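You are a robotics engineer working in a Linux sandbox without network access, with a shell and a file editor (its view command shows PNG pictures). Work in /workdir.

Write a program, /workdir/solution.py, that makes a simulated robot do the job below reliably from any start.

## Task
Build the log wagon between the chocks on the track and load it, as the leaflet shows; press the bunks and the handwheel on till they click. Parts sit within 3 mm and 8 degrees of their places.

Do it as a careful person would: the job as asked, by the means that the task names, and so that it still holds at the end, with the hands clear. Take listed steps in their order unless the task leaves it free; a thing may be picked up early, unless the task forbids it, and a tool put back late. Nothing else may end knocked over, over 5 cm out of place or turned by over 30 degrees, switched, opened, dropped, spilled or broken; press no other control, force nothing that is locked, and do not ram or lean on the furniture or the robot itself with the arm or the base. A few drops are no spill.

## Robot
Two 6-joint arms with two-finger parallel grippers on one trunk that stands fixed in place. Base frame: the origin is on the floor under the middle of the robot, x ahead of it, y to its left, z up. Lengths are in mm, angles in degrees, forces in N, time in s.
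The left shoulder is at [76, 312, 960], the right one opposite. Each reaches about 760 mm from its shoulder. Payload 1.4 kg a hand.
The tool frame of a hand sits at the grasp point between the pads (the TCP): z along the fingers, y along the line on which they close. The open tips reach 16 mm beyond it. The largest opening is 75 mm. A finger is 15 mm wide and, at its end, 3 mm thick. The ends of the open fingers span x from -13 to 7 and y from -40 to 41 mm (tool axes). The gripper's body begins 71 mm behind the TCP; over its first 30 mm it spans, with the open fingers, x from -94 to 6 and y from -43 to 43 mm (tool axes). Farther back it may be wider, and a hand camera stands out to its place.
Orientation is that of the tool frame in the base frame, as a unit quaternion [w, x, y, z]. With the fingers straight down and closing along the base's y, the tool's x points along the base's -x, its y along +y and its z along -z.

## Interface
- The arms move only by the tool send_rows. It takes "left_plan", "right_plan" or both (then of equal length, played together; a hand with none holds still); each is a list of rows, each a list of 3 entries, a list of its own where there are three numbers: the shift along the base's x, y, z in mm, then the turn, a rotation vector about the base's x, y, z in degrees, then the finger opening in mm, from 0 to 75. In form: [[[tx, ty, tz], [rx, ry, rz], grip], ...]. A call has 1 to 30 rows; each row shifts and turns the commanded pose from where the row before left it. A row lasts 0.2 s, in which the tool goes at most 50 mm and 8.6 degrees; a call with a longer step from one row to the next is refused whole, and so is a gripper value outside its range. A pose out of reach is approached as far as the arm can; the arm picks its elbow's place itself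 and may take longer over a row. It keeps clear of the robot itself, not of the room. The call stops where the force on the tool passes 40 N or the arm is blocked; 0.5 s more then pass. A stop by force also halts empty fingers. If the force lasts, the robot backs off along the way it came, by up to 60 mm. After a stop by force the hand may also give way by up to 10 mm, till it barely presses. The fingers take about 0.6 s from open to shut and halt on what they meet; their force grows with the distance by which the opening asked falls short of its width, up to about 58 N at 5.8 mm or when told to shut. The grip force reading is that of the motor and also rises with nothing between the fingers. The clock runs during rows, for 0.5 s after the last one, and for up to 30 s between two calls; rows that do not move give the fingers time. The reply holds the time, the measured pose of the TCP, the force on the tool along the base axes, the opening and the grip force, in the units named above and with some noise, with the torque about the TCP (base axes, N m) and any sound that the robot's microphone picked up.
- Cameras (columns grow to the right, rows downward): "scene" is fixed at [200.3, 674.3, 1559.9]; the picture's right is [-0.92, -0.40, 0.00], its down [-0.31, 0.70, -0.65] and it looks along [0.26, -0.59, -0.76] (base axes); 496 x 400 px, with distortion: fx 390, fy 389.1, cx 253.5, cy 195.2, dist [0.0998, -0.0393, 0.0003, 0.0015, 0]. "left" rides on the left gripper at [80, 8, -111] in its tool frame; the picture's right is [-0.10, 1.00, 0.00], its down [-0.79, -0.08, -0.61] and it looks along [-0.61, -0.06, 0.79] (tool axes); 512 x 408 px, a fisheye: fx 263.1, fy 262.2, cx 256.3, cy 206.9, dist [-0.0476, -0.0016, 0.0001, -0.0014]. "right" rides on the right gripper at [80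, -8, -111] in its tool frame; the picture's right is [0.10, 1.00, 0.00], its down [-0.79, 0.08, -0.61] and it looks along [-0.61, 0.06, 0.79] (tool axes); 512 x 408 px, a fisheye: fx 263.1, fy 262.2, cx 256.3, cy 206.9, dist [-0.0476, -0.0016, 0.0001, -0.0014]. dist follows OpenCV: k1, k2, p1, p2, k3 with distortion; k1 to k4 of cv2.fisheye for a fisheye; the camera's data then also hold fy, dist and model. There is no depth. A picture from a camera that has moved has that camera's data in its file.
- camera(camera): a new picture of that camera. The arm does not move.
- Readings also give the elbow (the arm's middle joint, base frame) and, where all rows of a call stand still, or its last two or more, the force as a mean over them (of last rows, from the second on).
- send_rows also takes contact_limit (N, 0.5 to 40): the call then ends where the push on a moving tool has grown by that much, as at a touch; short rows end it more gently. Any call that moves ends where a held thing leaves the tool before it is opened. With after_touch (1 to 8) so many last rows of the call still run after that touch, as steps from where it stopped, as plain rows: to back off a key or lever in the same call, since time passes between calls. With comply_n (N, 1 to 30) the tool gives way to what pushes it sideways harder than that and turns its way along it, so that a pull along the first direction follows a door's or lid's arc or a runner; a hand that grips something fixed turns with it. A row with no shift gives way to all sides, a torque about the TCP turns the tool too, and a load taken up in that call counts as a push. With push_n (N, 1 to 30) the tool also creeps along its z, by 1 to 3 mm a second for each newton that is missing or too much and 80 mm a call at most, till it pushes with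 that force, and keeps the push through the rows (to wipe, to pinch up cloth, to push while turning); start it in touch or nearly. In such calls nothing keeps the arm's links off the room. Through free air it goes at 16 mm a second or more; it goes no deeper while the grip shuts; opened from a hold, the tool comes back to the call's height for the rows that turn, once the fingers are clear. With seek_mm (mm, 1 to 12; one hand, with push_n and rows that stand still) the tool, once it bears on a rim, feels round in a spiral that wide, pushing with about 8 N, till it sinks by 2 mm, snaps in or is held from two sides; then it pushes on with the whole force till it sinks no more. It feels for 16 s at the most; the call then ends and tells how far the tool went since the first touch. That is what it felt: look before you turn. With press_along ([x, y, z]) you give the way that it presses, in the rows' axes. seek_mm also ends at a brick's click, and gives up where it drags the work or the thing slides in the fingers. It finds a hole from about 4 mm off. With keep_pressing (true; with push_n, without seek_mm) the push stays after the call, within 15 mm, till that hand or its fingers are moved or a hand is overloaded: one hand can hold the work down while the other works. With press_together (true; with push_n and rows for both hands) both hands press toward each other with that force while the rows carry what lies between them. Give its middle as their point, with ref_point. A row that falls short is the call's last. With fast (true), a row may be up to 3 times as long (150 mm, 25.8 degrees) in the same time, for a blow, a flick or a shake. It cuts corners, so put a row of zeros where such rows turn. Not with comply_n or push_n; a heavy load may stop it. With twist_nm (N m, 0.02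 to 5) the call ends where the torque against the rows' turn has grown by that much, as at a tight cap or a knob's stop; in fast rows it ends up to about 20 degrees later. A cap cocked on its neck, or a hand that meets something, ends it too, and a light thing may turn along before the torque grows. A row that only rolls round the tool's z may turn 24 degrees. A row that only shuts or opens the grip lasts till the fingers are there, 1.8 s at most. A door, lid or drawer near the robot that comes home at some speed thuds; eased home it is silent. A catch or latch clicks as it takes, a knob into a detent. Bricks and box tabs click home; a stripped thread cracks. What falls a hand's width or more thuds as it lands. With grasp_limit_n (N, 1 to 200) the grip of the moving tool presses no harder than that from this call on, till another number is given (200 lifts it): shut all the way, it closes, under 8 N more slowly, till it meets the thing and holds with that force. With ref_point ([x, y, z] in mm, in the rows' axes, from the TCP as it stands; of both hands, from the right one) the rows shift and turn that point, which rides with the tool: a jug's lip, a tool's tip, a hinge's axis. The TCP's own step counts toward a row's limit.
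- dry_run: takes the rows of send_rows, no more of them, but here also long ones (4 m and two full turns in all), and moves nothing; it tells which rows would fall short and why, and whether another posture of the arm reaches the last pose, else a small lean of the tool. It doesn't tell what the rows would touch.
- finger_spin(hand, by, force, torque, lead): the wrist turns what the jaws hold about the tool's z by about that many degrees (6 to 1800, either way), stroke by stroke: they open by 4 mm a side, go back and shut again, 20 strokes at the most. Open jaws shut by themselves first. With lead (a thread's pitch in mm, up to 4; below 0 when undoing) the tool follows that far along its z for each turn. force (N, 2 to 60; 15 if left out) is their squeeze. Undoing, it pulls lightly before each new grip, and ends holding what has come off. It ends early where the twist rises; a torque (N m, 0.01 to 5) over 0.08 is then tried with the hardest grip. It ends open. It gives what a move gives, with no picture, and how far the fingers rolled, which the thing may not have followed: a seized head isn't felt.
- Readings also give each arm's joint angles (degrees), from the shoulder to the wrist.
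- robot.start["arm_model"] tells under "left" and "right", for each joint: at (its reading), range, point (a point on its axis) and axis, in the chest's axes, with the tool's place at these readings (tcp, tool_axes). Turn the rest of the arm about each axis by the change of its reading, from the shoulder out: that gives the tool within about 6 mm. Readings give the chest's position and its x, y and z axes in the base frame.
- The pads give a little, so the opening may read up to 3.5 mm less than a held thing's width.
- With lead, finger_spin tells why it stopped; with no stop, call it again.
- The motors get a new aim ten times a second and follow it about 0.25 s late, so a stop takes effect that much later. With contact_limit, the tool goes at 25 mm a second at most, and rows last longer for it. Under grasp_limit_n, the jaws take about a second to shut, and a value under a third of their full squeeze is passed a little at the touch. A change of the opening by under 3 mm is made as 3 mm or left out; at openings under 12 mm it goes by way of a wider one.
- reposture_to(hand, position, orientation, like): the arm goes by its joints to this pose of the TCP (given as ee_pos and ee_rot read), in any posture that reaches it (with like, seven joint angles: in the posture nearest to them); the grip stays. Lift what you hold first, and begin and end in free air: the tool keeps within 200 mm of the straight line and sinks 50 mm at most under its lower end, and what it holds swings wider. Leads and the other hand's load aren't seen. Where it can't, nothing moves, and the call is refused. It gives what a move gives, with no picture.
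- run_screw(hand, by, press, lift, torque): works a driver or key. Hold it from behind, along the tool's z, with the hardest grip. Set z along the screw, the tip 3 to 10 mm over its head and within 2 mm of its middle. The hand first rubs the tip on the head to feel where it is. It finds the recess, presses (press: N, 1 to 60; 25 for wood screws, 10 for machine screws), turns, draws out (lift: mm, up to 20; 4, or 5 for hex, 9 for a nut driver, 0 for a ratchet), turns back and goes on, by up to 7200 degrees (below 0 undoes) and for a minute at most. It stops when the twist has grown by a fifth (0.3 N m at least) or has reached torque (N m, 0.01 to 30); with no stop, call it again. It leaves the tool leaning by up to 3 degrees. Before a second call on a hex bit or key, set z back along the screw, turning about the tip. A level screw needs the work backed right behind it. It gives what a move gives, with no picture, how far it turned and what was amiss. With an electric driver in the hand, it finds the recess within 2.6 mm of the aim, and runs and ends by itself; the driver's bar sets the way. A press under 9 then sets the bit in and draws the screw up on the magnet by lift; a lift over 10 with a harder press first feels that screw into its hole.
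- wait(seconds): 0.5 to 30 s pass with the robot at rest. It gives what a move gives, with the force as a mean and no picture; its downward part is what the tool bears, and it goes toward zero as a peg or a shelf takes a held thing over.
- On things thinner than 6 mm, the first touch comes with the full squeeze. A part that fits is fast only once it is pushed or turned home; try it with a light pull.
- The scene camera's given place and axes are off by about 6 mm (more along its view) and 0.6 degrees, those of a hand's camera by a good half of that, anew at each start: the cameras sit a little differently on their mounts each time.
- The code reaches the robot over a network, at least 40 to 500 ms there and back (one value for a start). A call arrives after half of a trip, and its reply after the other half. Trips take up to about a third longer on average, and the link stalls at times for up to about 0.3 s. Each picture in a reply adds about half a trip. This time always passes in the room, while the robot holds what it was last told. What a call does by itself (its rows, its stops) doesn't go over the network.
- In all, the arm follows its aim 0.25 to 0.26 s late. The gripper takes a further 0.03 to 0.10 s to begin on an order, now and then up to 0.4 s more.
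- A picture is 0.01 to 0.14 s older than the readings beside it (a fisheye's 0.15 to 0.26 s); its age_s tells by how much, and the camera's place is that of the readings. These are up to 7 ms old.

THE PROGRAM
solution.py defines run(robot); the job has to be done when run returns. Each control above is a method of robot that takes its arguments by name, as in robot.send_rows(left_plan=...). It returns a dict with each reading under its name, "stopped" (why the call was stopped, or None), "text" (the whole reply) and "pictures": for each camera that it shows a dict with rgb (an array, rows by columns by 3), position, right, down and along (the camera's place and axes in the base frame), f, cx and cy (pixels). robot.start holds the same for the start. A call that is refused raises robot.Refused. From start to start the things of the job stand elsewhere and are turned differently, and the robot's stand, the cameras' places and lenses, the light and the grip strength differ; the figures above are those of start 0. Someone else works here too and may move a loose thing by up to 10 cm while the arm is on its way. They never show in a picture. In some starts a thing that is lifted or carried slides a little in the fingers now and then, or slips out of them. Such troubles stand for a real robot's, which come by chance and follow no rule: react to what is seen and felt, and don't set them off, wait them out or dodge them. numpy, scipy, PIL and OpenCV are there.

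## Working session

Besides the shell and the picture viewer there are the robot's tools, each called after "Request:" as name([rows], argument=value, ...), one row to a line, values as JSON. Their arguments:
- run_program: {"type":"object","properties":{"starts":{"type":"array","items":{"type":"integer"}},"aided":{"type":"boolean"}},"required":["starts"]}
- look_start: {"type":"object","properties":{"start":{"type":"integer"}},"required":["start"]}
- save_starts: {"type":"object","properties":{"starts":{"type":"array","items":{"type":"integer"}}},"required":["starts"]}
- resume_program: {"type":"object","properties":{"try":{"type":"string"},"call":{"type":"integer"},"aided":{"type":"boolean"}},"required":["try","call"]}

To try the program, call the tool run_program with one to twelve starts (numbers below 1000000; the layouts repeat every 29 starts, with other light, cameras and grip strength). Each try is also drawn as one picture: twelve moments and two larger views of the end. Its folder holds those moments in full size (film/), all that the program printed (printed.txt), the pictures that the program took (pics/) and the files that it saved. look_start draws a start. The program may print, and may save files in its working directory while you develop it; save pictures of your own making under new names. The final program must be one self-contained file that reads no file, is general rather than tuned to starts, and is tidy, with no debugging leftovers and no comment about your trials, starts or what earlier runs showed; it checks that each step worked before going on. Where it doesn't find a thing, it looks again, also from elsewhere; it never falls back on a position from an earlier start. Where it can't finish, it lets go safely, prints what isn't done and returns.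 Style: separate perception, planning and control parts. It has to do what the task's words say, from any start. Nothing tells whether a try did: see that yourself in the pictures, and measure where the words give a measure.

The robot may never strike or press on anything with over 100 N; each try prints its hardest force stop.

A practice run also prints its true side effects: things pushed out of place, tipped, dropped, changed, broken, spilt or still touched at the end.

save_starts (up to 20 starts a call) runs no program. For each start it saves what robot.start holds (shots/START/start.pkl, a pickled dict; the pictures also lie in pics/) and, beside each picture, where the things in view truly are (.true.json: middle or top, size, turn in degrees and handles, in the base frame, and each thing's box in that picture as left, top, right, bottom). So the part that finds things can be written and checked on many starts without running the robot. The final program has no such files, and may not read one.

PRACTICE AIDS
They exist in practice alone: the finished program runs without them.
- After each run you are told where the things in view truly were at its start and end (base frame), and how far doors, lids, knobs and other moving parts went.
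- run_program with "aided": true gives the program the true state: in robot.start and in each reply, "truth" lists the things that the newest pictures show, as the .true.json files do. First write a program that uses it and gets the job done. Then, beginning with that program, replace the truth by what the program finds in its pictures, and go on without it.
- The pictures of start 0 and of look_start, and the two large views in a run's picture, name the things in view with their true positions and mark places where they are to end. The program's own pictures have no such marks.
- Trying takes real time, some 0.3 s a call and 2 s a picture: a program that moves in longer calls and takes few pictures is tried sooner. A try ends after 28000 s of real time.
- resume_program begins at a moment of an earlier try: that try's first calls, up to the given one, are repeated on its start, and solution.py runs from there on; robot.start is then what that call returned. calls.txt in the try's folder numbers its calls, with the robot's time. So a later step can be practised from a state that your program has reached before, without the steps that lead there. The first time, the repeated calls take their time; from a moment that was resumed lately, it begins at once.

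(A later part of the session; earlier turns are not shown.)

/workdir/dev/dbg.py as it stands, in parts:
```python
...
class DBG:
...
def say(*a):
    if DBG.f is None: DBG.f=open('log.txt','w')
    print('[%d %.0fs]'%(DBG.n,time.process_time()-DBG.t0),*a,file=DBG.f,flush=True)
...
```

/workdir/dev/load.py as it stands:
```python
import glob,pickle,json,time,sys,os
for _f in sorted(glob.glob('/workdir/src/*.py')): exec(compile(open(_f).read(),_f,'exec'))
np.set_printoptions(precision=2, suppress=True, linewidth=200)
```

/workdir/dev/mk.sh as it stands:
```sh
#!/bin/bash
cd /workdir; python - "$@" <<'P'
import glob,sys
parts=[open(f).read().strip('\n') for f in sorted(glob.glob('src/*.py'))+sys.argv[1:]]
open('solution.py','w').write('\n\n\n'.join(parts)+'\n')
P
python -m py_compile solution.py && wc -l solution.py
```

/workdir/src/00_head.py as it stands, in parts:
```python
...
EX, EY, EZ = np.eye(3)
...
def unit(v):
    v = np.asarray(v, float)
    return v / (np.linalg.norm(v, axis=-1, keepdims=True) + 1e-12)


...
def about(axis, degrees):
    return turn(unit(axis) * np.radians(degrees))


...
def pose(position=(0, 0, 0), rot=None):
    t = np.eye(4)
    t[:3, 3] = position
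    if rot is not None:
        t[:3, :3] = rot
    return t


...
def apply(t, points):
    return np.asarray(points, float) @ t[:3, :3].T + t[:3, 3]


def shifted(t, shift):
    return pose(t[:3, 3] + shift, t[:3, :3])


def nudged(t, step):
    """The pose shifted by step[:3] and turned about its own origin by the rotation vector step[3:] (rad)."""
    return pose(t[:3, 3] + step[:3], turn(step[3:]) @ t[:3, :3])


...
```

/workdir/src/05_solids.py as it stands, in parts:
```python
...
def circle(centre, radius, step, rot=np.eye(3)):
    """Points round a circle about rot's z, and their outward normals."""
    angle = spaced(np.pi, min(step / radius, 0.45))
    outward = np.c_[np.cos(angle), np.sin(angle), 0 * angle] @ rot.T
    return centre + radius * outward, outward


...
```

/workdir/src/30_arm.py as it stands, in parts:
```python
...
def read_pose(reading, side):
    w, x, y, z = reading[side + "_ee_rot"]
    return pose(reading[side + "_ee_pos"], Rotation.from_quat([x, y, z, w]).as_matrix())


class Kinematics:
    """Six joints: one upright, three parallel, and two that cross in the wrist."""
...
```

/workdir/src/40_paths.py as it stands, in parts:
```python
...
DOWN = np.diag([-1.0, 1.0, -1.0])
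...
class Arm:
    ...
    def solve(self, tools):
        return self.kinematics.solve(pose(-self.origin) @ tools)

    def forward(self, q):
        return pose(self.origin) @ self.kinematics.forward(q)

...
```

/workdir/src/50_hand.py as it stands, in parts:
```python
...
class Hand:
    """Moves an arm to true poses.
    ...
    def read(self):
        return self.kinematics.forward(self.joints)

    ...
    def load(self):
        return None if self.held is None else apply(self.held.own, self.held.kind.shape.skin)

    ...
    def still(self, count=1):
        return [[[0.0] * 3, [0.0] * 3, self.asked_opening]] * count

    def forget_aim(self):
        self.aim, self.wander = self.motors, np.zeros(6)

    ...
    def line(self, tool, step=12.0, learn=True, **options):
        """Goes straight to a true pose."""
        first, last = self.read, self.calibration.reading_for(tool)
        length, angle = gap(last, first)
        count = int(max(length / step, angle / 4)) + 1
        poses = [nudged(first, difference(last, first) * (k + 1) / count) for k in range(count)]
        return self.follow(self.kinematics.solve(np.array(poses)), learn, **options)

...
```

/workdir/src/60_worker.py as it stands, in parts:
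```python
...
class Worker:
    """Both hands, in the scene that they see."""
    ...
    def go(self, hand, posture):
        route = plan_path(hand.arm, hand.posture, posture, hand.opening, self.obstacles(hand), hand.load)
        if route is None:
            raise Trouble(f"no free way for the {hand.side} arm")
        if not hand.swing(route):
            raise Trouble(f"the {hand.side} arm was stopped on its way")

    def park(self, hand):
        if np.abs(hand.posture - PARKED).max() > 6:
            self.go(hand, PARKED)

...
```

Request:
run_program(starts=[13])

```text
start 13: the program ran to its end; ended at 271 s after 241 calls; force stops 0; side effects: none; picture: runs/018_start13/film.png
truly, at the start (base frame, mm): wheelset middle [392.0, -69.0, 764.0], turned 51.0 degrees; wheelset middle [412.0, -172.0, 768.0], turned -90.0 degrees; wagon frame middle [500.0, 412.0, 785.0], turned -4.0 degrees; knuckle coupler middle [449.0, 292.0, 756.0], turned 177.0 degrees; knuckle coupler middle [582.0, 283.0, 756.0], turned -40.0 degrees; stake middle [372.0, 333.0, 783.0], turned -94.0 degrees; stake middle [408.0, 331.0, 783.0], turned -94.0 degrees; stake middle [445.0, 328.0, 783.0], turned -94.0 degrees; stake middle [482.0, 325.0, 783.0], turned -94.0 degrees; log middle [607.0, -186.0, 765.0], turned -90.0 degrees; log middle [551.0, -186.0, 765.0], turned -90.0 degrees; log middle [495.0, -186.0, 765.0], turned -90.0 degrees; log bunk middle [411.0, -226.0, 757.0], turned -90.0 degrees; log bunk middle [371.0, -300.0, 756.0], turned -164.0 degrees; brake handwheel middle [647.0, 331.0, 750.0], turned 100.0 degrees; wheel and log board middle [493.0, -186.0, 748.0], turned -90.0 degrees
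truly, at the end (base frame, mm): wheelset middle [392.0, -69.0, 764.0], turned 51.0 degrees; wheelset middle [412.0, -172.0, 768.0], turned -90.0 degrees; wagon frame middle [500.0, 412.0, 785.0], turned -4.0 degrees; knuckle coupler middle [449.0, 292.0, 756.0], turned 177.0 degrees; knuckle coupler middle [582.0, 283.0, 756.0], turned -40.0 degrees; stake middle [372.0, 333.0, 783.0], turned -94.0 degrees; stake middle [408.0, 331.0, 783.0], turned -94.0 degrees; stake middle [445.0, 328.0, 783.0], turned -94.0 degrees; stake middle [482.0, 325.0, 783.0], turned -94.0 degrees; log middle [607.0, -186.0, 765.0], turned -90.0 degrees; log middle [551.0, -186.0, 765.0], turned -90.0 degrees; log middle [495.0, -186.0, 765.0], turned -90.0 degrees; log bunk middle [411.0, -226.0, 757.0], turned -90.0 degrees; log bunk middle [371.0, -300.0, 756.0], turned -164.0 degrees; brake handwheel middle [647.0, 331.0, 750.0], turned 100.0 degrees; wagon frame board middle [497.0, 372.0, 752.0], turned -94.0 degrees
```

```bash
cd /workdir && grep -v look runs/018_start13/log.txt | cut -c1-120
```

```text
[7 0s] settle [0.66 0.33]
[13 0s]    desc [0.66 0.93 0.18 0.18 0.56] -0.2587733068523903
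[18 0s] settle [1.06 0.56 0.56 0.07]
[23 0s]    desc [1.32 3.09 1.75 1.27 0.93] -3.7241856099378765
[29 0s] settle [1.06 1.12 0.69 0.59 0.12]
[34 1s]    desc [1.41 0.29 1.39 0.25 0.96] 1.0337125383366583
[42 1s] settle [0.69 0.47 0.49 0.5  0.8  0.82 0.22]
[48 1s]    desc [0.59 0.65 0.54 0.2  0.94] 1.174938716325073
[56 1s] settle [0.64 0.62 0.56 0.64 0.6  0.51 0.22]
[61 1s]    desc [1.25 1.78 0.68 0.43 0.38] 0.6373509567880546
[64 1s] settle [0.63 0.36]
[69 1s]    desc [0.31 2.   1.94 1.05 0.81] -1.1136643522426084
[72 1s] settle [0.58 0.26]
[78 1s]    desc [0.84 0.38 0.37 0.68 1.25] 1.3976000310306063
[87 1s] settle [1.32 1.1  1.02 0.89 1.54 0.94 2.83 0.4 ]
[92 1s]    desc [1.82 1.46 1.69 0.2  0.32] 0.7020775300782134
[100 1s] settle [0.91 0.89 0.58 0.64 0.69 0.73 0.34]
[105 1s]    desc [2.4  0.48 1.21 0.3  0.34] 2.187330303975159
[113 1s] settle [1.59 0.81 0.63 0.65 0.74 0.49 0.18]
[119 1s]    desc [0.63 1.37 0.39 0.37 0.48] 1.277977470656083
[119 1s] N 5.1 desc rms [1.03 0.45]
[128 2s] settle [0.6  0.5  0.31]
[134 2s]    desc [0.56 0.35 0.24 0.27 0.47] 0.24924306058676393
[141 2s] settle [1.07 1.11 1.   1.   3.49 0.37]
[146 2s]    desc [0.44 0.24 0.5  1.54 0.65] -4.427526202110812
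[150 2s] settle [0.89 0.97 0.37]
[155 2s]    desc [2.   0.87 1.   1.1  0.05] 0.6915212074493411
[168 2s] settle [0.51 0.74 0.73 0.54 0.75 0.51 1.08 0.69 0.57 0.52 0.45 0.33]
[174 2s]    desc [2.39 0.28 0.22 0.48 0.93] -1.60413261663507
[179 2s] settle [1.37 1.32 0.51 0.39]
[184 2s]    desc [0.52 0.45 2.71 1.67 0.57] -1.5196510810957307
[186 2s] settle [0.26]
[191 2s]    desc [2.78 1.25 0.25 1.76 0.71] 0.003500004429497494
[194 2s] settle [0.58 0.25]
[200 2s]    desc [0.36 1.07 0.35 0.64 1.17] -2.2801497819107226
[216 2s] settle [2.1  2.12 1.83 0.72 0.42 0.42 1.49 1.2  0.92 1.12 0.89 0.68 0.74 0.94]
[221 2s]    desc [3.27 3.29 1.38 1.7  1.93] -6.59823251407488
[225 3s] settle [1.22 0.51 0.16]
[230 3s]    desc [1.58 1.34 1.18 1.31 1.11] -3.154249585504317
[234 3s] settle [1.71 1.1  0.37]
[240 3s]    desc [0.84 2.21 0.96 2.16 0.75] -0.08226582154247808
[240 3s] N 5.1 desc rms [1.18 0.71]
```

```bash
cd /workdir && cat > dev/ex12.py <<'E'
REC=[]
_send=Hand.send
def send(self,rows,**o):
    m0=self.motors; r=_send(self,rows,**o); REC.append(dict(side=self.side,rows=rows,m0=m0,m=self.motors,aim0=self.aim.copy(),w=self.wander.copy(),F=self.force,t=r['time_s'])); return r
Hand.send=send
_run=run
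def run(robot):
    _run(robot); pickle.dump((REC,{k:v for k,v in robot.start.items() if k!='pictures'}),open('rec.pkl','wb'))
E
dev/mk.sh dev/dbg.py dev/ex11.py dev/ex12.py
```

```text
1923 solution.py
```

Request:
run_program(starts=[13])

```text
start 13: the program ran to its end; ended at 249 s after 220 calls; force stops 0; side effects: none; picture: runs/019_start13/film.png
truly, at the start (base frame, mm): wheelset middle [392.0, -69.0, 764.0], turned 51.0 degrees; wheelset middle [412.0, -172.0, 768.0], turned -90.0 degrees; wagon frame middle [500.0, 412.0, 785.0], turned -4.0 degrees; knuckle coupler middle [449.0, 292.0, 756.0], turned 177.0 degrees; knuckle coupler middle [582.0, 283.0, 756.0], turned -40.0 degrees; stake middle [372.0, 333.0, 783.0], turned -94.0 degrees; stake middle [408.0, 331.0, 783.0], turned -94.0 degrees; stake middle [445.0, 328.0, 783.0], turned -94.0 degrees; stake middle [482.0, 325.0, 783.0], turned -94.0 degrees; log middle [607.0, -186.0, 765.0], turned -90.0 degrees; log middle [551.0, -186.0, 765.0], turned -90.0 degrees; log middle [495.0, -186.0, 765.0], turned -90.0 degrees; log bunk middle [411.0, -226.0, 757.0], turned -90.0 degrees; log bunk middle [371.0, -300.0, 756.0], turned -164.0 degrees; brake handwheel middle [647.0, 331.0, 750.0], turned 100.0 degrees; wheel and log board middle [493.0, -186.0, 748.0], turned -90.0 degrees
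truly, at the end (base frame, mm): wheelset middle [392.0, -69.0, 764.0], turned 51.0 degrees; wheelset middle [412.0, -172.0, 768.0], turned -90.0 degrees; wagon frame middle [500.0, 412.0, 785.0], turned -4.0 degrees; knuckle coupler middle [449.0, 292.0, 756.0], turned 177.0 degrees; knuckle coupler middle [582.0, 283.0, 756.0], turned -40.0 degrees; stake middle [372.0, 333.0, 783.0], turned -94.0 degrees; stake middle [408.0, 331.0, 783.0], turned -94.0 degrees; stake middle [445.0, 328.0, 783.0], turned -94.0 degrees; stake middle [482.0, 325.0, 783.0], turned -94.0 degrees; log middle [607.0, -186.0, 765.0], turned -90.0 degrees; log middle [551.0, -186.0, 765.0], turned -90.0 degrees; log middle [495.0, -186.0, 765.0], turned -90.0 degrees; log bunk middle [411.0, -226.0, 757.0], turned -90.0 degrees; log bunk middle [371.0, -300.0, 756.0], turned -164.0 degrees; brake handwheel middle [647.0, 331.0, 750.0], turned 100.0 degrees; wagon frame board middle [497.0, 372.0, 752.0], turned -94.0 degrees
```

```bash
cd /workdir && cat > /tmp/t3.py <<'E'
exec(open('/workdir/dev/load.py').read())
REC,start=pickle.load(open('runs/019_start13/rec.pkl','rb')); K=Kinematics(start,'right'); R=[r for r in REC if r['side']=='right']
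t=read_pose(start,'right'); prev=K.solve(t); out=[]
for i,r in enumerate(R):
    for row in r['rows']: t=nudged(t,np.r_[row[0],np.radians(row[1])])
    a=K.solve(t); d=np.sum([row[0] for row in r['rows']],0)
    if 10<i<62: print(i,'d%5.1f'%np.linalg.norm(d),'da',(a-prev)[:4],'dm',(r['m']-r['m0'])[:4],'e',(a-r['m'])[:4],'F',r['F'],'dP',(K.forward(r['m'])-K.forward(r['m0']))[:3,3])
    prev=a
E
python /tmp/t3.py
```

```text
11 d  1.4 da [ 0.05 -0.23  0.12  0.05] dm [ 0.04  0.06 -0.17  0.11] e [ 0.    0.16 -0.08 -0.4 ] F [-3.7 -3.  -0.3] dP [0.1 0.4 0.3]
12 d  1.6 da [ 0.05 -0.31  0.32  0.03] dm [-0.02 -0.15  0.59 -0.2 ] e [ 0.07  0.   -0.35 -0.17] F [3.9 1.3 0.6] dP [-1.6 -0.9 -1.6]
13 d  2.0 da [ 0.04  0.45 -0.45  0.02] dm [-0.01  0.31 -0.78  0.21] e [ 0.11  0.14 -0.03 -0.36] F [-5.6 -2.1 -0.6] dP [2.1 1.3 1.2]
14 d  2.0 da [ 0.03 -0.41  0.42  0.03] dm [-0.01 -0.12  0.21  0.01] e [ 0.15 -0.16  0.18 -0.34] F [3.4 0.9 0.4] dP [-0.8 -0.4 -0.1]
15 d  3.3 da [ 0.03  0.45 -0.09  0.04] dm [ 0.09 -0.04  0.4  -0.21] e [ 0.09  0.33 -0.31 -0.09] F [0.9 0.4 1.3] dP [-1.1 -0.1 -1.5]
16 d  2.2 da [ 0.02  0.49 -0.44  0.05] dm [ 0.06  0.17 -0.13 -0.04] e [ 0.05  0.66 -0.62  0.01] F [-1.8 -1.2  0.8] dP [ 0.2  0.7 -0.7]
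17 d  1.6 da [-0.15  0.16 -0.04  0.05] dm [-0.14  0.29 -0.   -0.17] e [ 0.04  0.52 -0.66  0.22] F [-4.3 -2.6 -0.3] dP [ 0.7 -0.8 -2.3]
18 d  1.5 da [-0.09  0.15 -0.    0.03] dm [-0.03  0.06  0.01  0.04] e [-0.02  0.61 -0.67  0.21] F [0.9 0.2 1.7] dP [-0.2 -0.3 -0.6]
19 d  1.1 da [-0.07  0.16 -0.07  0.03] dm [-0.13  0.32 -0.18 -0.03] e [ 0.03  0.45 -0.56  0.28] F [-5.9 -2.3 -0.5] dP [ 0.9 -0.6 -1.7]
20 d 40.4 da [-0.5  -8.31  7.46  0.85] dm [-0.41 -7.91  7.46  0.19] e [-0.06  0.05 -0.57  0.94] F [ 3.2  1.4 -1.2] dP [-21.3 -15.2  26. ]
21 d 23.4 da [-0.01  1.64  2.73 -4.92] dm [-0.    1.64  1.71 -2.9 ] e [-0.07  0.04  0.45 -1.09] F [-1.4 -0.5  1.1] dP [  0.7   0.7 -19.4]
22 d  1.4 da [-0.04  0.11 -0.34  0.68] dm [-0.06 -0.25  0.84 -0.59] e [-0.05  0.4  -0.73  0.19] F [2.4 1.9 0.1] dP [-1.1 -1.1 -1.8]
23 d  2.0 da [ 0.    0.43 -0.46  0.02] dm [-0.04  0.1  -0.14  0.04] e [-0.    0.73 -1.06  0.16] F [-4.  -1.5  0. ] dP [ 0.5 -0.1 -0.1]
24 d  1.3 da [ 0.12  0.15 -0.2  -0.06] dm [ 0.08  0.55 -0.83  0.13] e [ 0.04  0.32 -0.42 -0.02] F [-4.3 -1.8  0.1] dP [ 2.1  2.2 -0.3]
25 d  1.9 da [ 0.03 -0.43  0.45 -0.03] dm [ 0.08 -0.1   0.07 -0.05] e [-0.02 -0.   -0.03 -0.01] F [-1.3 -1.5 -0.7] dP [-0.1  0.2  0.5]
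26 d  1.4 da [ 0.02 -0.14  0.22  0.09] dm [ 0.1  -0.17  0.4  -0.1 ] e [-0.1   0.02 -0.22  0.18] F [ 2.2  1.3 -0.2] dP [-1.5 -0.2 -0.6]
27 d  3.2 da [ 0.07  0.51 -0.19  0.07] dm [-0.05  0.18  0.05  0.07] e [ 0.02  0.34 -0.46  0.18] F [-1.2 -0.5  0. ] dP [-1.   0.  -1.7]
28 d  2.2 da [ 0.    0.26 -0.44 -0.08] dm [ 0.    0.53 -0.93  0.05] e [0.02 0.08 0.04 0.05] F [-5.5 -3.1 -1. ] dP [3.4 1.7 0.4]
29 d  2.3 da [ 0.   -0.45  0.63 -0.07] dm [ 0.08 -0.1   0.45  0.02] e [-0.06 -0.27  0.21 -0.04] F [ 3.5  1.4 -0.2] dP [-2.2 -0.7 -1.4]
30 d  2.8 da [ 0.04  0.38 -0.04 -0.05] dm [ 0.   -0.08  0.68 -0.11] e [-0.02  0.2  -0.51  0.02] F [1.9 1.3 0.7] dP [-2.6 -1.5 -2.6]
31 d  4.4 da [ 0.04  0.88 -0.6  -0.06] dm [ 0.1   0.91 -1.03 -0.1 ] e [-0.09  0.17 -0.08  0.05] F [-4.8 -3.1 -0.4] dP [ 3.4  2.7 -2. ]
32 d 30.7 da [-0.01  0.54 -7.68  6.91] dm [ 0.02  0.37 -7.29  6.24] e [-0.12  0.34 -0.47  0.72] F [-2.  -2.6 -0.2] dP [ 9.1  4.7 29.2]
33 d 19.9 da [-0.19  0.85  3.19 -5.03] dm [-0.25  0.82  2.77 -3.7 ] e [-0.06  0.37 -0.05 -0.61] F [ 0.5 -0.8  0.9] dP [  1.6  -1.5 -18. ]
34 d  1.6 da [-0.06  0.21 -0.56  0.29] dm [-0.03  0.35 -0.42 -0.18] e [-0.09  0.23 -0.2  -0.15] F [-4.9 -2.1 -0.4] dP [ 2.   1.1 -0.6]
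35 d  1.7 da [-0.05 -0.32  0.25  0.08] dm [-0.03 -0.05 -0.01  0.05] e [-0.11 -0.05  0.06 -0.11] F [1.1 0.9 1. ] dP [ 0.  -0.2  0.4]
36 d  0.5 da [-0.03 -0.09  0.09 -0.03] dm [-0.09  0.03 -0.08  0.05] e [-0.05 -0.17  0.23 -0.19] F [0.7 0.7 0. ] dP [ 0.5 -0.6  0.1]
37 d  1.5 da [ 0.16 -0.06  0.17 -0.02] dm [ 0.17 -0.1   0.41 -0.04] e [-0.06 -0.13 -0.01 -0.17] F [3.6 2.1 0.3] dP [-2.1  0.2 -1.2]
38 d  2.2 da [ 0.1   0.45 -0.44  0.01] dm [ 0.05  0.1  -0.09 -0.  ] e [-0.01  0.23 -0.36 -0.16] F [-3.9 -2.8 -0.3] dP [ 0.1  0.5 -0.3]
39 d  0.7 da [ 0.07  0.11 -0.11  0.  ] dm [ 0.04  0.07 -0.18  0.08] e [ 0.01  0.27 -0.29 -0.23] F [-3.4 -2.  -0.3] dP [0.1 0.8 0.3]
40 d  0.5 da [ 0.05  0.03 -0.04 -0.03] dm [ 0.06  0.11 -0.19 -0.03] e [ 0.    0.19 -0.14 -0.23] F [-3.9 -3.6  0.5] dP [0.6 0.8 0.1]
41 d  1.5 da [ 0.03 -0.33  0.38 -0.02] dm [-0.02 -0.06  0.03  0.03] e [ 0.05 -0.08  0.2  -0.28] F [2.  1.1 1.3] dP [-0.1 -0.2  0.3]
42 d  0.4 da [ 0.02 -0.07  0.07 -0.02] dm [-0.01 -0.01  0.04 -0.03] e [ 0.08 -0.15  0.23 -0.28] F [1.7 1.2 0.2] dP [ 0.  -0.1 -0.1]
43 d  0.3 da [ 0.02 -0.05  0.06 -0.02] dm [ 0.08 -0.06  0.15  0.02] e [ 0.03 -0.14  0.14 -0.32] F [ 2.6  0.7 -0.2] dP [-1.   0.2 -0.3]
44 d  1.3 da [-0.08  0.24 -0.23 -0.  ] dm [-0.03  0.01  0.03 -0.04] e [-0.02  0.09 -0.12 -0.29] F [ 0.8 -0.5  0.4] dP [ 0.1 -0.2 -0.2]
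45 d  1.1 da [-0.07  0.17 -0.1  -0.01] dm [-0.14  0.13 -0.2   0.07] e [ 0.05  0.13 -0.02 -0.37] F [-4.3 -3.4 -1.3] dP [ 1.  -0.7 -0.1]
46 d  1.3 da [-0.06  0.16 -0.03 -0.04] dm [ 0.02 -0.14  0.39 -0.24] e [-0.03  0.44 -0.43 -0.17] F [0.4 1.1 0.9] dP [-0.7 -0.2 -0.6]
47 d  2.3 da [-0.07  0.48 -0.39  0.06] dm [-0.17  0.43 -0.29  0.09] e [ 0.07  0.49 -0.53 -0.21] F [-4.6 -1.9  0.8] dP [ 0.9 -0.9 -2.1]
48 d  1.2 da [-0.02  0.19 -0.08 -0.05] dm [ 0.1  -0.06  0.3  -0.44] e [-0.05  0.74 -0.91  0.18] F [-3.3 -2.   0.7] dP [ 0.2  0.5 -0.7]
49 d  2.7 da [-0.03  0.35 -0.06  0.05] dm [-0.09  0.48 -0.17  0.03] e [ 0.01  0.61 -0.8   0.19] F [-3.5 -2.   0.6] dP [ 0.2 -0.5 -3. ]
50 d  1.6 da [-0.03  0.21 -0.04  0.04] dm [-0.01  0.51 -0.43  0.14] e [-0.01  0.31 -0.41  0.09] F [-5.3 -2.5 -0.2] dP [ 0.6  0.4 -2.1]
51 d 32.5 da [ 0.58 -1.91 -4.    5.  ] dm [ 0.6  -1.21 -4.27  4.52] e [-0.04 -0.39 -0.14  0.57] F [ 0.5 -0.1 -2. ] dP [ 1.8  4.9 28.2]
52 d 24.7 da [-0.41  1.34  3.42 -4.98] dm [-0.44  0.57  3.54 -4.07] e [-0.01  0.38 -0.26 -0.35] F [0.4 0.7 0.7] dP [  0.3  -2.7 -19.6]
53 d  2.2 da [ 0.29 -0.23  0.1   0.08] dm [ 0.16 -0.02  0.09 -0.18] e [ 0.13  0.17 -0.25 -0.09] F [1.9 0.  0.5] dP [-0.3  1.2 -0.2]
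54 d  1.9 da [ 0.15 -0.27  0.16  0.06] dm [ 0.18 -0.   -0.07  0.05] e [ 0.1  -0.09 -0.02 -0.08] F [ 1.2  0.8 -0.3] dP [-0.6  1.3  0.3]
55 d  1.7 da [ 0.05 -0.15  0.34  0.02] dm [ 0.13 -0.04  0.26 -0.  ] e [ 0.02 -0.2   0.05 -0.05] F [3.5 1.7 0.6] dP [-1.7  0.4 -1. ]
56 d  1.7 da [-0.17  0.2  -0.24  0.02] dm [-0.17  0.    0.02 -0.  ] e [ 0.01 -0.01 -0.2  -0.03] F [-0.4 -0.4 -1.3] dP [ 0.6 -1.2 -0.1]
57 d  1.2 da [-0.1   0.18 -0.13  0.01] dm [-0.04  0.02  0.02 -0.03] e [-0.04  0.16 -0.35  0.01] F [-1.1  0.1  0.7] dP [ 0.2 -0.3 -0.2]
58 d  0.9 da [-0.07  0.12 -0.08  0.  ] dm [-0.1   0.22 -0.67  0.12] e [-0.02  0.06  0.25 -0.11] F [ 0.6 -0.3  0.8] dP [2.7 0.4 1.5]
59 d  2.3 da [-0.06 -0.47  0.5   0.01] dm [ 0.03 -0.15  0.68 -0.18] e [-0.1  -0.26  0.06  0.09] F [2.4 1.9 0.1] dP [-2.2 -1.1 -2.1]
60 d  1.1 da [-0.04  0.24 -0.23  0.01] dm [ 0.    0.01  0.01 -0.02] e [-0.14 -0.03 -0.18  0.12] F [ 0.1  0.1 -0.1] dP [ 0.   0.  -0.1]
61 d  0.9 da [-0.04  0.17 -0.11  0.01] dm [ 0.    0.01  0.03 -0.04] e [-0.18  0.13 -0.32  0.16] F [-0.6  0.2 -0.4] dP [ 0.   0.  -0.2]
```

```bash
cd /workdir && cat > dev/ex13.py <<'E'
def run(robot):
    DBG.robot=robot; DBG.quiet=9; DBG.keep=False; w=Worker(robot); h=w.left; out=[]
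    T=pose((460,300,900),about(EY,-20)@DOWN)
    for name,d,n,st,o in (('x.2',(.2,0,0),1,1,{}),('x1',(1,0,0),1,1,{}),('z.3',(0,0,-.3),1,1,{}),('z.9/3',(0,0,-.3),3,0,{}),('z.3 cl',(0,0,-.3),1,0,dict(contact_limit=20)),('z.3 comply',(0,0,-.3),1,0,dict(comply_n=20)),('zig',(0.02,0,0),1,1,{})):
        w.go(h,h.arm.solve(T)); h.send([[(unit(d)*3).tolist(),[0,0,0],75]]*3); rec=[]
        for k in range(50):
            r=h.send([[list(d),[0,0,0],75]]*n+h.still(st),**o); rec.append(np.r_[np.array(r['left_ee_pos'])-np.array(d)*n*k,h.force,r['time_s'],h.motors])
        h.forget_aim(); out.append((name,np.array(rec)))
    pickle.dump(out,open('rec.pkl','wb'))
E
dev/mk.sh dev/dbg.py dev/ex13.py
```

```text
1902 solution.py
```

Request:
run_program(starts=[13])

```text
start 13: the program ran to its end; ended at 384 s after 364 calls; force stops 0; side effects: none; picture: runs/020_start13/film.png
truly, at the start (base frame, mm): wheelset middle [392.0, -69.0, 764.0], turned 51.0 degrees; wheelset middle [412.0, -172.0, 768.0], turned -90.0 degrees; wagon frame middle [500.0, 412.0, 785.0], turned -4.0 degrees; knuckle coupler middle [449.0, 292.0, 756.0], turned 177.0 degrees; knuckle coupler middle [582.0, 283.0, 756.0], turned -40.0 degrees; stake middle [372.0, 333.0, 783.0], turned -94.0 degrees; stake middle [408.0, 331.0, 783.0], turned -94.0 degrees; stake middle [445.0, 328.0, 783.0], turned -94.0 degrees; stake middle [482.0, 325.0, 783.0], turned -94.0 degrees; log middle [607.0, -186.0, 765.0], turned -90.0 degrees; log middle [551.0, -186.0, 765.0], turned -90.0 degrees; log middle [495.0, -186.0, 765.0], turned -90.0 degrees; log bunk middle [411.0, -226.0, 757.0], turned -90.0 degrees; log bunk middle [371.0, -300.0, 756.0], turned -164.0 degrees; brake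 handwheel middle [647.0, 331.0, 750.0], turned 100.0 degrees; wheel and log board middle [493.0, -186.0, 748.0], turned -90.0 degrees
truly, at the end (base frame, mm): wheelset middle [392.0, -69.0, 764.0], turned 51.0 degrees; wheelset middle [412.0, -172.0, 768.0], turned -90.0 degrees; wagon frame middle [500.0, 412.0, 785.0], turned -4.0 degrees; knuckle coupler middle [449.0, 292.0, 756.0], turned 177.0 degrees; knuckle coupler middle [582.0, 283.0, 756.0], turned -40.0 degrees; stake middle [372.0, 333.0, 783.0], turned -94.0 degrees; stake middle [408.0, 331.0, 783.0], turned -94.0 degrees; stake middle [445.0, 328.0, 783.0], turned -94.0 degrees; stake middle [482.0, 325.0, 783.0], turned -94.0 degrees; log middle [607.0, -186.0, 765.0], turned -90.0 degrees; log middle [551.0, -186.0, 765.0], turned -90.0 degrees; log middle [495.0, -186.0, 765.0], turned -90.0 degrees; log bunk middle [411.0, -226.0, 757.0], turned -90.0 degrees; log bunk middle [371.0, -300.0, 756.0], turned -164.0 degrees; brake handwheel middle [647.0, 331.0, 750.0], turned 100.0 degrees; wagon frame board middle [497.0, 372.0, 752.0], turned -94.0 degrees
```

```bash
cd /workdir && cat > /tmp/t3.py <<'E'
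exec(open('/workdir/dev/load.py').read())
out=pickle.load(open('runs/020_start13/rec.pkl','rb')); ims=[]
for name,R in out+out[:1]:
    im=np.full((260,700,3),255,np.uint8); P=R[:,:3]-R[:,:3].mean(0); print(name,P.std(0),np.diff(P,axis=0).std(0),np.diff(R[:,6]).mean())
    for y in range(-4,5): cv2.line(im,(0,130+y*30),(700,130+y*30),(235,235,235))
    for k,c in enumerate(((0,0,255),(0,160,0),(255,0,0))):
        p=np.c_[np.arange(50)*14,130-P[:,k]*30].astype(np.int32); cv2.polylines(im,[p],False,c,1,cv2.LINE_AA)
        for u in p: cv2.circle(im,tuple(u.tolist()),2,c,-1)
    cv2.putText(im,name,(3,14),0,0.5,(0,0,0)); ims.append(im)
cv2.imwrite('v/a.png',np.vstack([np.hstack(ims[i:i+2]) for i in range(0,8,2)]))
E
python /tmp/t3.py
```

```text
x.2 [0.29 0.27 0.32] [0.32 0.28 0.21] 1.0693877551020408
x1 [0.32 0.31 0.33] [0.44 0.18 0.43] 1.0653061224489795
z.3 [0.41 0.33 0.42] [0.23 0.28 0.32] 1.0653061224489797
z.9/3 [0.34 0.25 0.41] [0.42 0.38 0.51] 1.2734693877551022
z.3 cl [0.37 0.21 0.36] [0.31 0.21 0.33] 0.8632653061224492
z.3 comply [0.25 0.25 0.4 ] [0.27 0.32 0.36] 0.8714285714285712
zig [0.2  0.14 0.14] [0.04 0.03 0.04] 1.0734693877551014
x.2 [0.29 0.27 0.32] [0.32 0.28 0.21] 1.0693877551020408
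```

View /workdir/v/a.png

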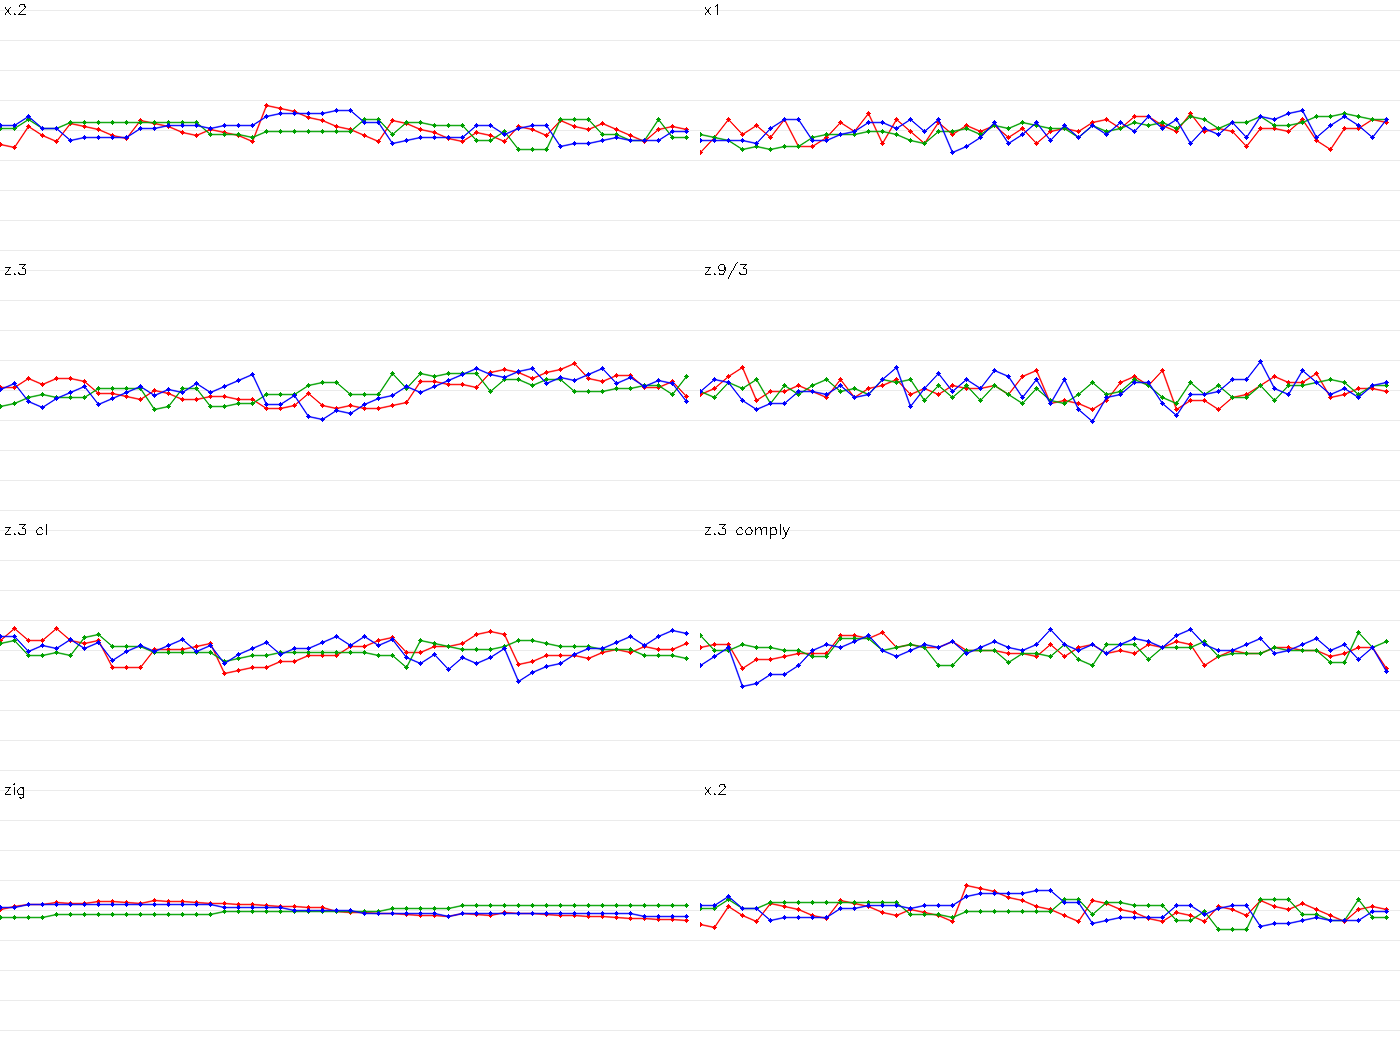

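```bash
cd /workdir && cat > dev/ex14.py <<'E'
def run(robot):
    DBG.robot=robot; DBG.quiet=9; DBG.keep=False; w=Worker(robot); rng=np.random.default_rng(1); P=np.array([0,0,30.])
    for h,p,yaw,lean,yaw2 in ((w.left,(400,180,850),-20,20,0),(w.right,(520,-60,850),35,30,0),(w.left,(520,130,860),30,10,0)):
        T=pose(p,about(EZ,yaw)@about(EY,-lean)@DOWN)
        w.go(h,h.arm.solve(shifted(T,30*EZ)))
        for gain,dz,cap in((0.3,1,0.7),(0.6,1,1.0),(0.4,0.5,0.6)):
          E=[]
          for k in range(3):
            G=shifted(T,np.r_[rng.normal(size=2)*5,0]); h.line(shifted(G,28*EZ)); h.line(shifted(G,(16*dz+1)*EZ),step=3); e=[]
            for j in range(16):
                err=(apply(G,P)-apply(h.tool,P))[:2]; e.append(np.linalg.norm(err)); 
                if j>7: E.append(err)
                c=gain*err; c*=min(1,cap/np.linalg.norm(c)); d=np.r_[c,-dz]
                h.send([[d.tolist(),[0,0,0],75]]+h.still()); h.aim=h.kinematics.solve(shifted(h.kinematics.forward(h.aim),d))
            say('   ',np.round(e,1))
          say(h.side,gain,dz,'rms',np.sqrt(np.mean(np.square(E),0)))
        w.park(h)
E
dev/mk.sh dev/dbg.py dev/ex14.py
```

```text
1910 solution.py
```

Request:
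run_program(starts=[13])

```text
start 13: the program ran to its end; ended at 578 s after 492 calls; force stops 0; side effects: none; picture: runs/021_start13/film.png
truly, at the start (base frame, mm): wheelset middle [392.0, -69.0, 764.0], turned 51.0 degrees; wheelset middle [412.0, -172.0, 768.0], turned -90.0 degrees; wagon frame middle [500.0, 412.0, 785.0], turned -4.0 degrees; knuckle coupler middle [449.0, 292.0, 756.0], turned 177.0 degrees; knuckle coupler middle [582.0, 283.0, 756.0], turned -40.0 degrees; stake middle [372.0, 333.0, 783.0], turned -94.0 degrees; stake middle [408.0, 331.0, 783.0], turned -94.0 degrees; stake middle [445.0, 328.0, 783.0], turned -94.0 degrees; stake middle [482.0, 325.0, 783.0], turned -94.0 degrees; log middle [607.0, -186.0, 765.0], turned -90.0 degrees; log middle [551.0, -186.0, 765.0], turned -90.0 degrees; log middle [495.0, -186.0, 765.0], turned -90.0 degrees; log bunk middle [411.0, -226.0, 757.0], turned -90.0 degrees; log bunk middle [371.0, -300.0, 756.0], turned -164.0 degrees; brake handwheel middle [647.0, 331.0, 750.0], turned 100.0 degrees; wheel and log board middle [493.0, -186.0, 748.0], turned -90.0 degrees
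truly, at the end (base frame, mm): wheelset middle [392.0, -69.0, 764.0], turned 51.0 degrees; wheelset middle [412.0, -172.0, 768.0], turned -90.0 degrees; wagon frame middle [500.0, 412.0, 785.0], turned -4.0 degrees; knuckle coupler middle [449.0, 292.0, 756.0], turned 177.0 degrees; knuckle coupler middle [582.0, 283.0, 756.0], turned -40.0 degrees; stake middle [445.0, 328.0, 783.0], turned -94.0 degrees; stake middle [482.0, 325.0, 783.0], turned -94.0 degrees; log middle [607.0, -186.0, 765.0], turned -90.0 degrees; log middle [551.0, -186.0, 765.0], turned -90.0 degrees; log middle [495.0, -186.0, 765.0], turned -90.0 degrees; log bunk middle [411.0, -226.0, 757.0], turned -90.0 degrees; log bunk middle [371.0, -300.0, 756.0], turned -164.0 degrees; brake handwheel middle [647.0, 331.0, 750.0], turned 100.0 degrees; wagon frame board middle [497.0, 372.0, 752.0], turned -94.0 degrees; yellow duster middle [604.0, -412.0, 765.0], its own corners [[588.0, -449.0, 743.0], [480.0, -430.0, 747.0], [562.0, -416.0, 794.0], [722.0, -448.0, 744.0]], 27% lying open; wheel and log board middle [493.0, -186.0, 748.0], turned -90.0 degrees
```

```bash
cd /workdir && cat runs/021_start13/log.txt | cut -c1-120
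```

```text
[19 0s]     [0.2 0.2 0.7 0.6 0.5 0.5 0.5 1.1 0.7 0.3 0.3 0.4 0.9 0.3 0.8 0.3]
[37 0s]     [1.1 0.2 0.7 0.6 0.4 0.2 0.6 0.8 0.8 0.9 1.  0.3 0.4 0.5 0.7 0.3]
[55 0s]     [1.1 1.  1.  1.  0.9 0.9 0.6 0.5 0.4 0.3 0.3 0.3 0.3 0.3 0.3 0.2]
[55 0s] left 0.3 1 rms [0.46 0.24]
[73 1s]     [0.3 0.  0.2 0.7 0.2 0.3 0.1 0.3 0.3 0.4 0.5 0.3 0.  0.3 0.1 0.1]
[91 1s]     [0.4 0.7 0.5 0.6 0.5 0.4 0.4 0.5 0.5 0.4 0.4 0.4 0.3 0.3 0.4 0.6]
[109 1s]     [0.7 0.8 0.5 0.5 0.8 0.3 0.3 0.1 0.8 0.8 0.8 1.  0.7 0.6 0.5 0.6]
[109 1s] left 0.6 1 rms [0.39 0.34]
[127 1s]     [0.9 1.  0.9 0.7 0.3 0.3 0.8 0.7 0.6 0.4 0.1 0.1 0.1 0.1 0.  0.1]
[145 1s]     [0.5 0.1 0.4 0.1 0.3 0.1 0.1 0.3 0.4 0.1 0.1 0.1 0.4 0.2 0.7 0.7]
[163 1s]     [0.8 0.9 0.7 0.7 0.8 0.8 0.8 0.8 0.8 0.8 0.8 0.8 0.8 0.8 0.8 0.8]
[163 1s] left 0.4 0.5 rms [0.31 0.44]
[183 1s]     [1.3 1.2 1.3 1.4 1.3 1.2 1.3 1.5 1.2 1.1 0.7 0.5 0.6 0.3 0.5 0.6]
[201 1s]     [0.7 0.8 0.8 0.8 0.8 0.6 0.6 0.7 0.6 0.7 0.6 0.7 0.6 1.1 1.  0.3]
[219 1s]     [0.7 1.1 0.6 0.5 0.7 0.4 0.3 0.9 0.7 0.2 0.8 0.4 0.4 0.5 0.4 0.5]
[219 1s] right 0.3 1 rms [0.5  0.46]
[237 2s]     [0.6 0.5 0.4 0.2 0.3 0.6 0.4 0.2 0.2 1.  0.8 0.5 0.4 0.8 0.3 0.3]
[255 2s]     [0.5 0.3 0.5 0.1 0.4 0.5 0.4 0.8 0.5 0.4 0.9 0.5 0.5 0.4 0.4 0.6]
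[273 2s]     [0.4 0.1 0.6 0.7 0.5 0.5 0.9 1.2 0.6 1.  0.6 0.7 0.8 0.3 0.5 0.3]
[273 2s] right 0.6 1 rms [0.47 0.38]
[291 2s]     [0.2 0.3 0.9 0.8 0.8 1.  1.  1.  1.  1.2 1.2 1.1 0.6 0.6 0.6 0.2]
[309 2s]     [1.2 1.1 0.7 0.7 0.  0.1 0.4 0.  0.2 0.9 0.9 0.8 0.6 0.3 0.3 0.4]
[327 2s]     [0.6 0.6 0.6 0.5 0.5 0.3 0.3 0.6 0.3 0.1 0.3 0.2 0.7 0.7 0.7 0.7]
[327 2s] right 0.4 0.5 rms [0.54 0.44]
[347 2s]     [0.5 0.9 0.7 0.9 0.8 0.8 0.7 0.9 0.7 0.7 0.7 0.8 1.  0.8 1.1 0.7]
[365 2s]     [0.9 0.5 0.4 0.4 0.4 0.6 0.5 0.4 0.4 0.6 0.1 0.2 0.6 0.3 0.1 0.4]
[383 2s]     [0.9 1.2 1.  0.8 0.8 0.7 0.7 1.2 0.5 0.5 1.1 1.1 0.5 0.3 0.5 0.5]
[383 2s] left 0.3 1 rms [0.49 0.44]
[401 2s]     [0.5 0.1 0.1 0.6 1.  0.3 0.7 0.3 0.3 0.3 0.8 0.3 0.2 0.7 0.7 1.3]
[419 3s]     [1.1 0.5 0.6 0.4 0.3 0.6 0.8 1.2 2.5 0.4 0.4 0.8 0.5 0.5 0.4 1.2]
[437 3s]     [0.8 0.5 1.2 0.5 0.4 1.1 0.9 1.2 0.9 0.9 1.3 0.7 0.6 1.2 1.2 0.2]
[437 3s] left 0.6 1 rms [0.78 0.46]
[455 3s]     [0.7 0.8 0.7 0.6 0.7 0.7 0.9 0.8 0.7 0.7 0.7 0.5 0.4 0.7 0.6 0.6]
[473 3s]     [0.4 0.5 0.9 0.8 0.7 0.7 0.7 1.  0.7 0.5 1.1 1.  0.8 0.8 0.6 1.1]
[491 3s]     [0.6 0.5 0.2 0.1 0.2 0.9 1.2 3.1 2.8 0.2 0.2 1.2 0.9 0.5 0.5 0.5]
[491 3s] left 0.4 0.5 rms [0.75 0.52]
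```

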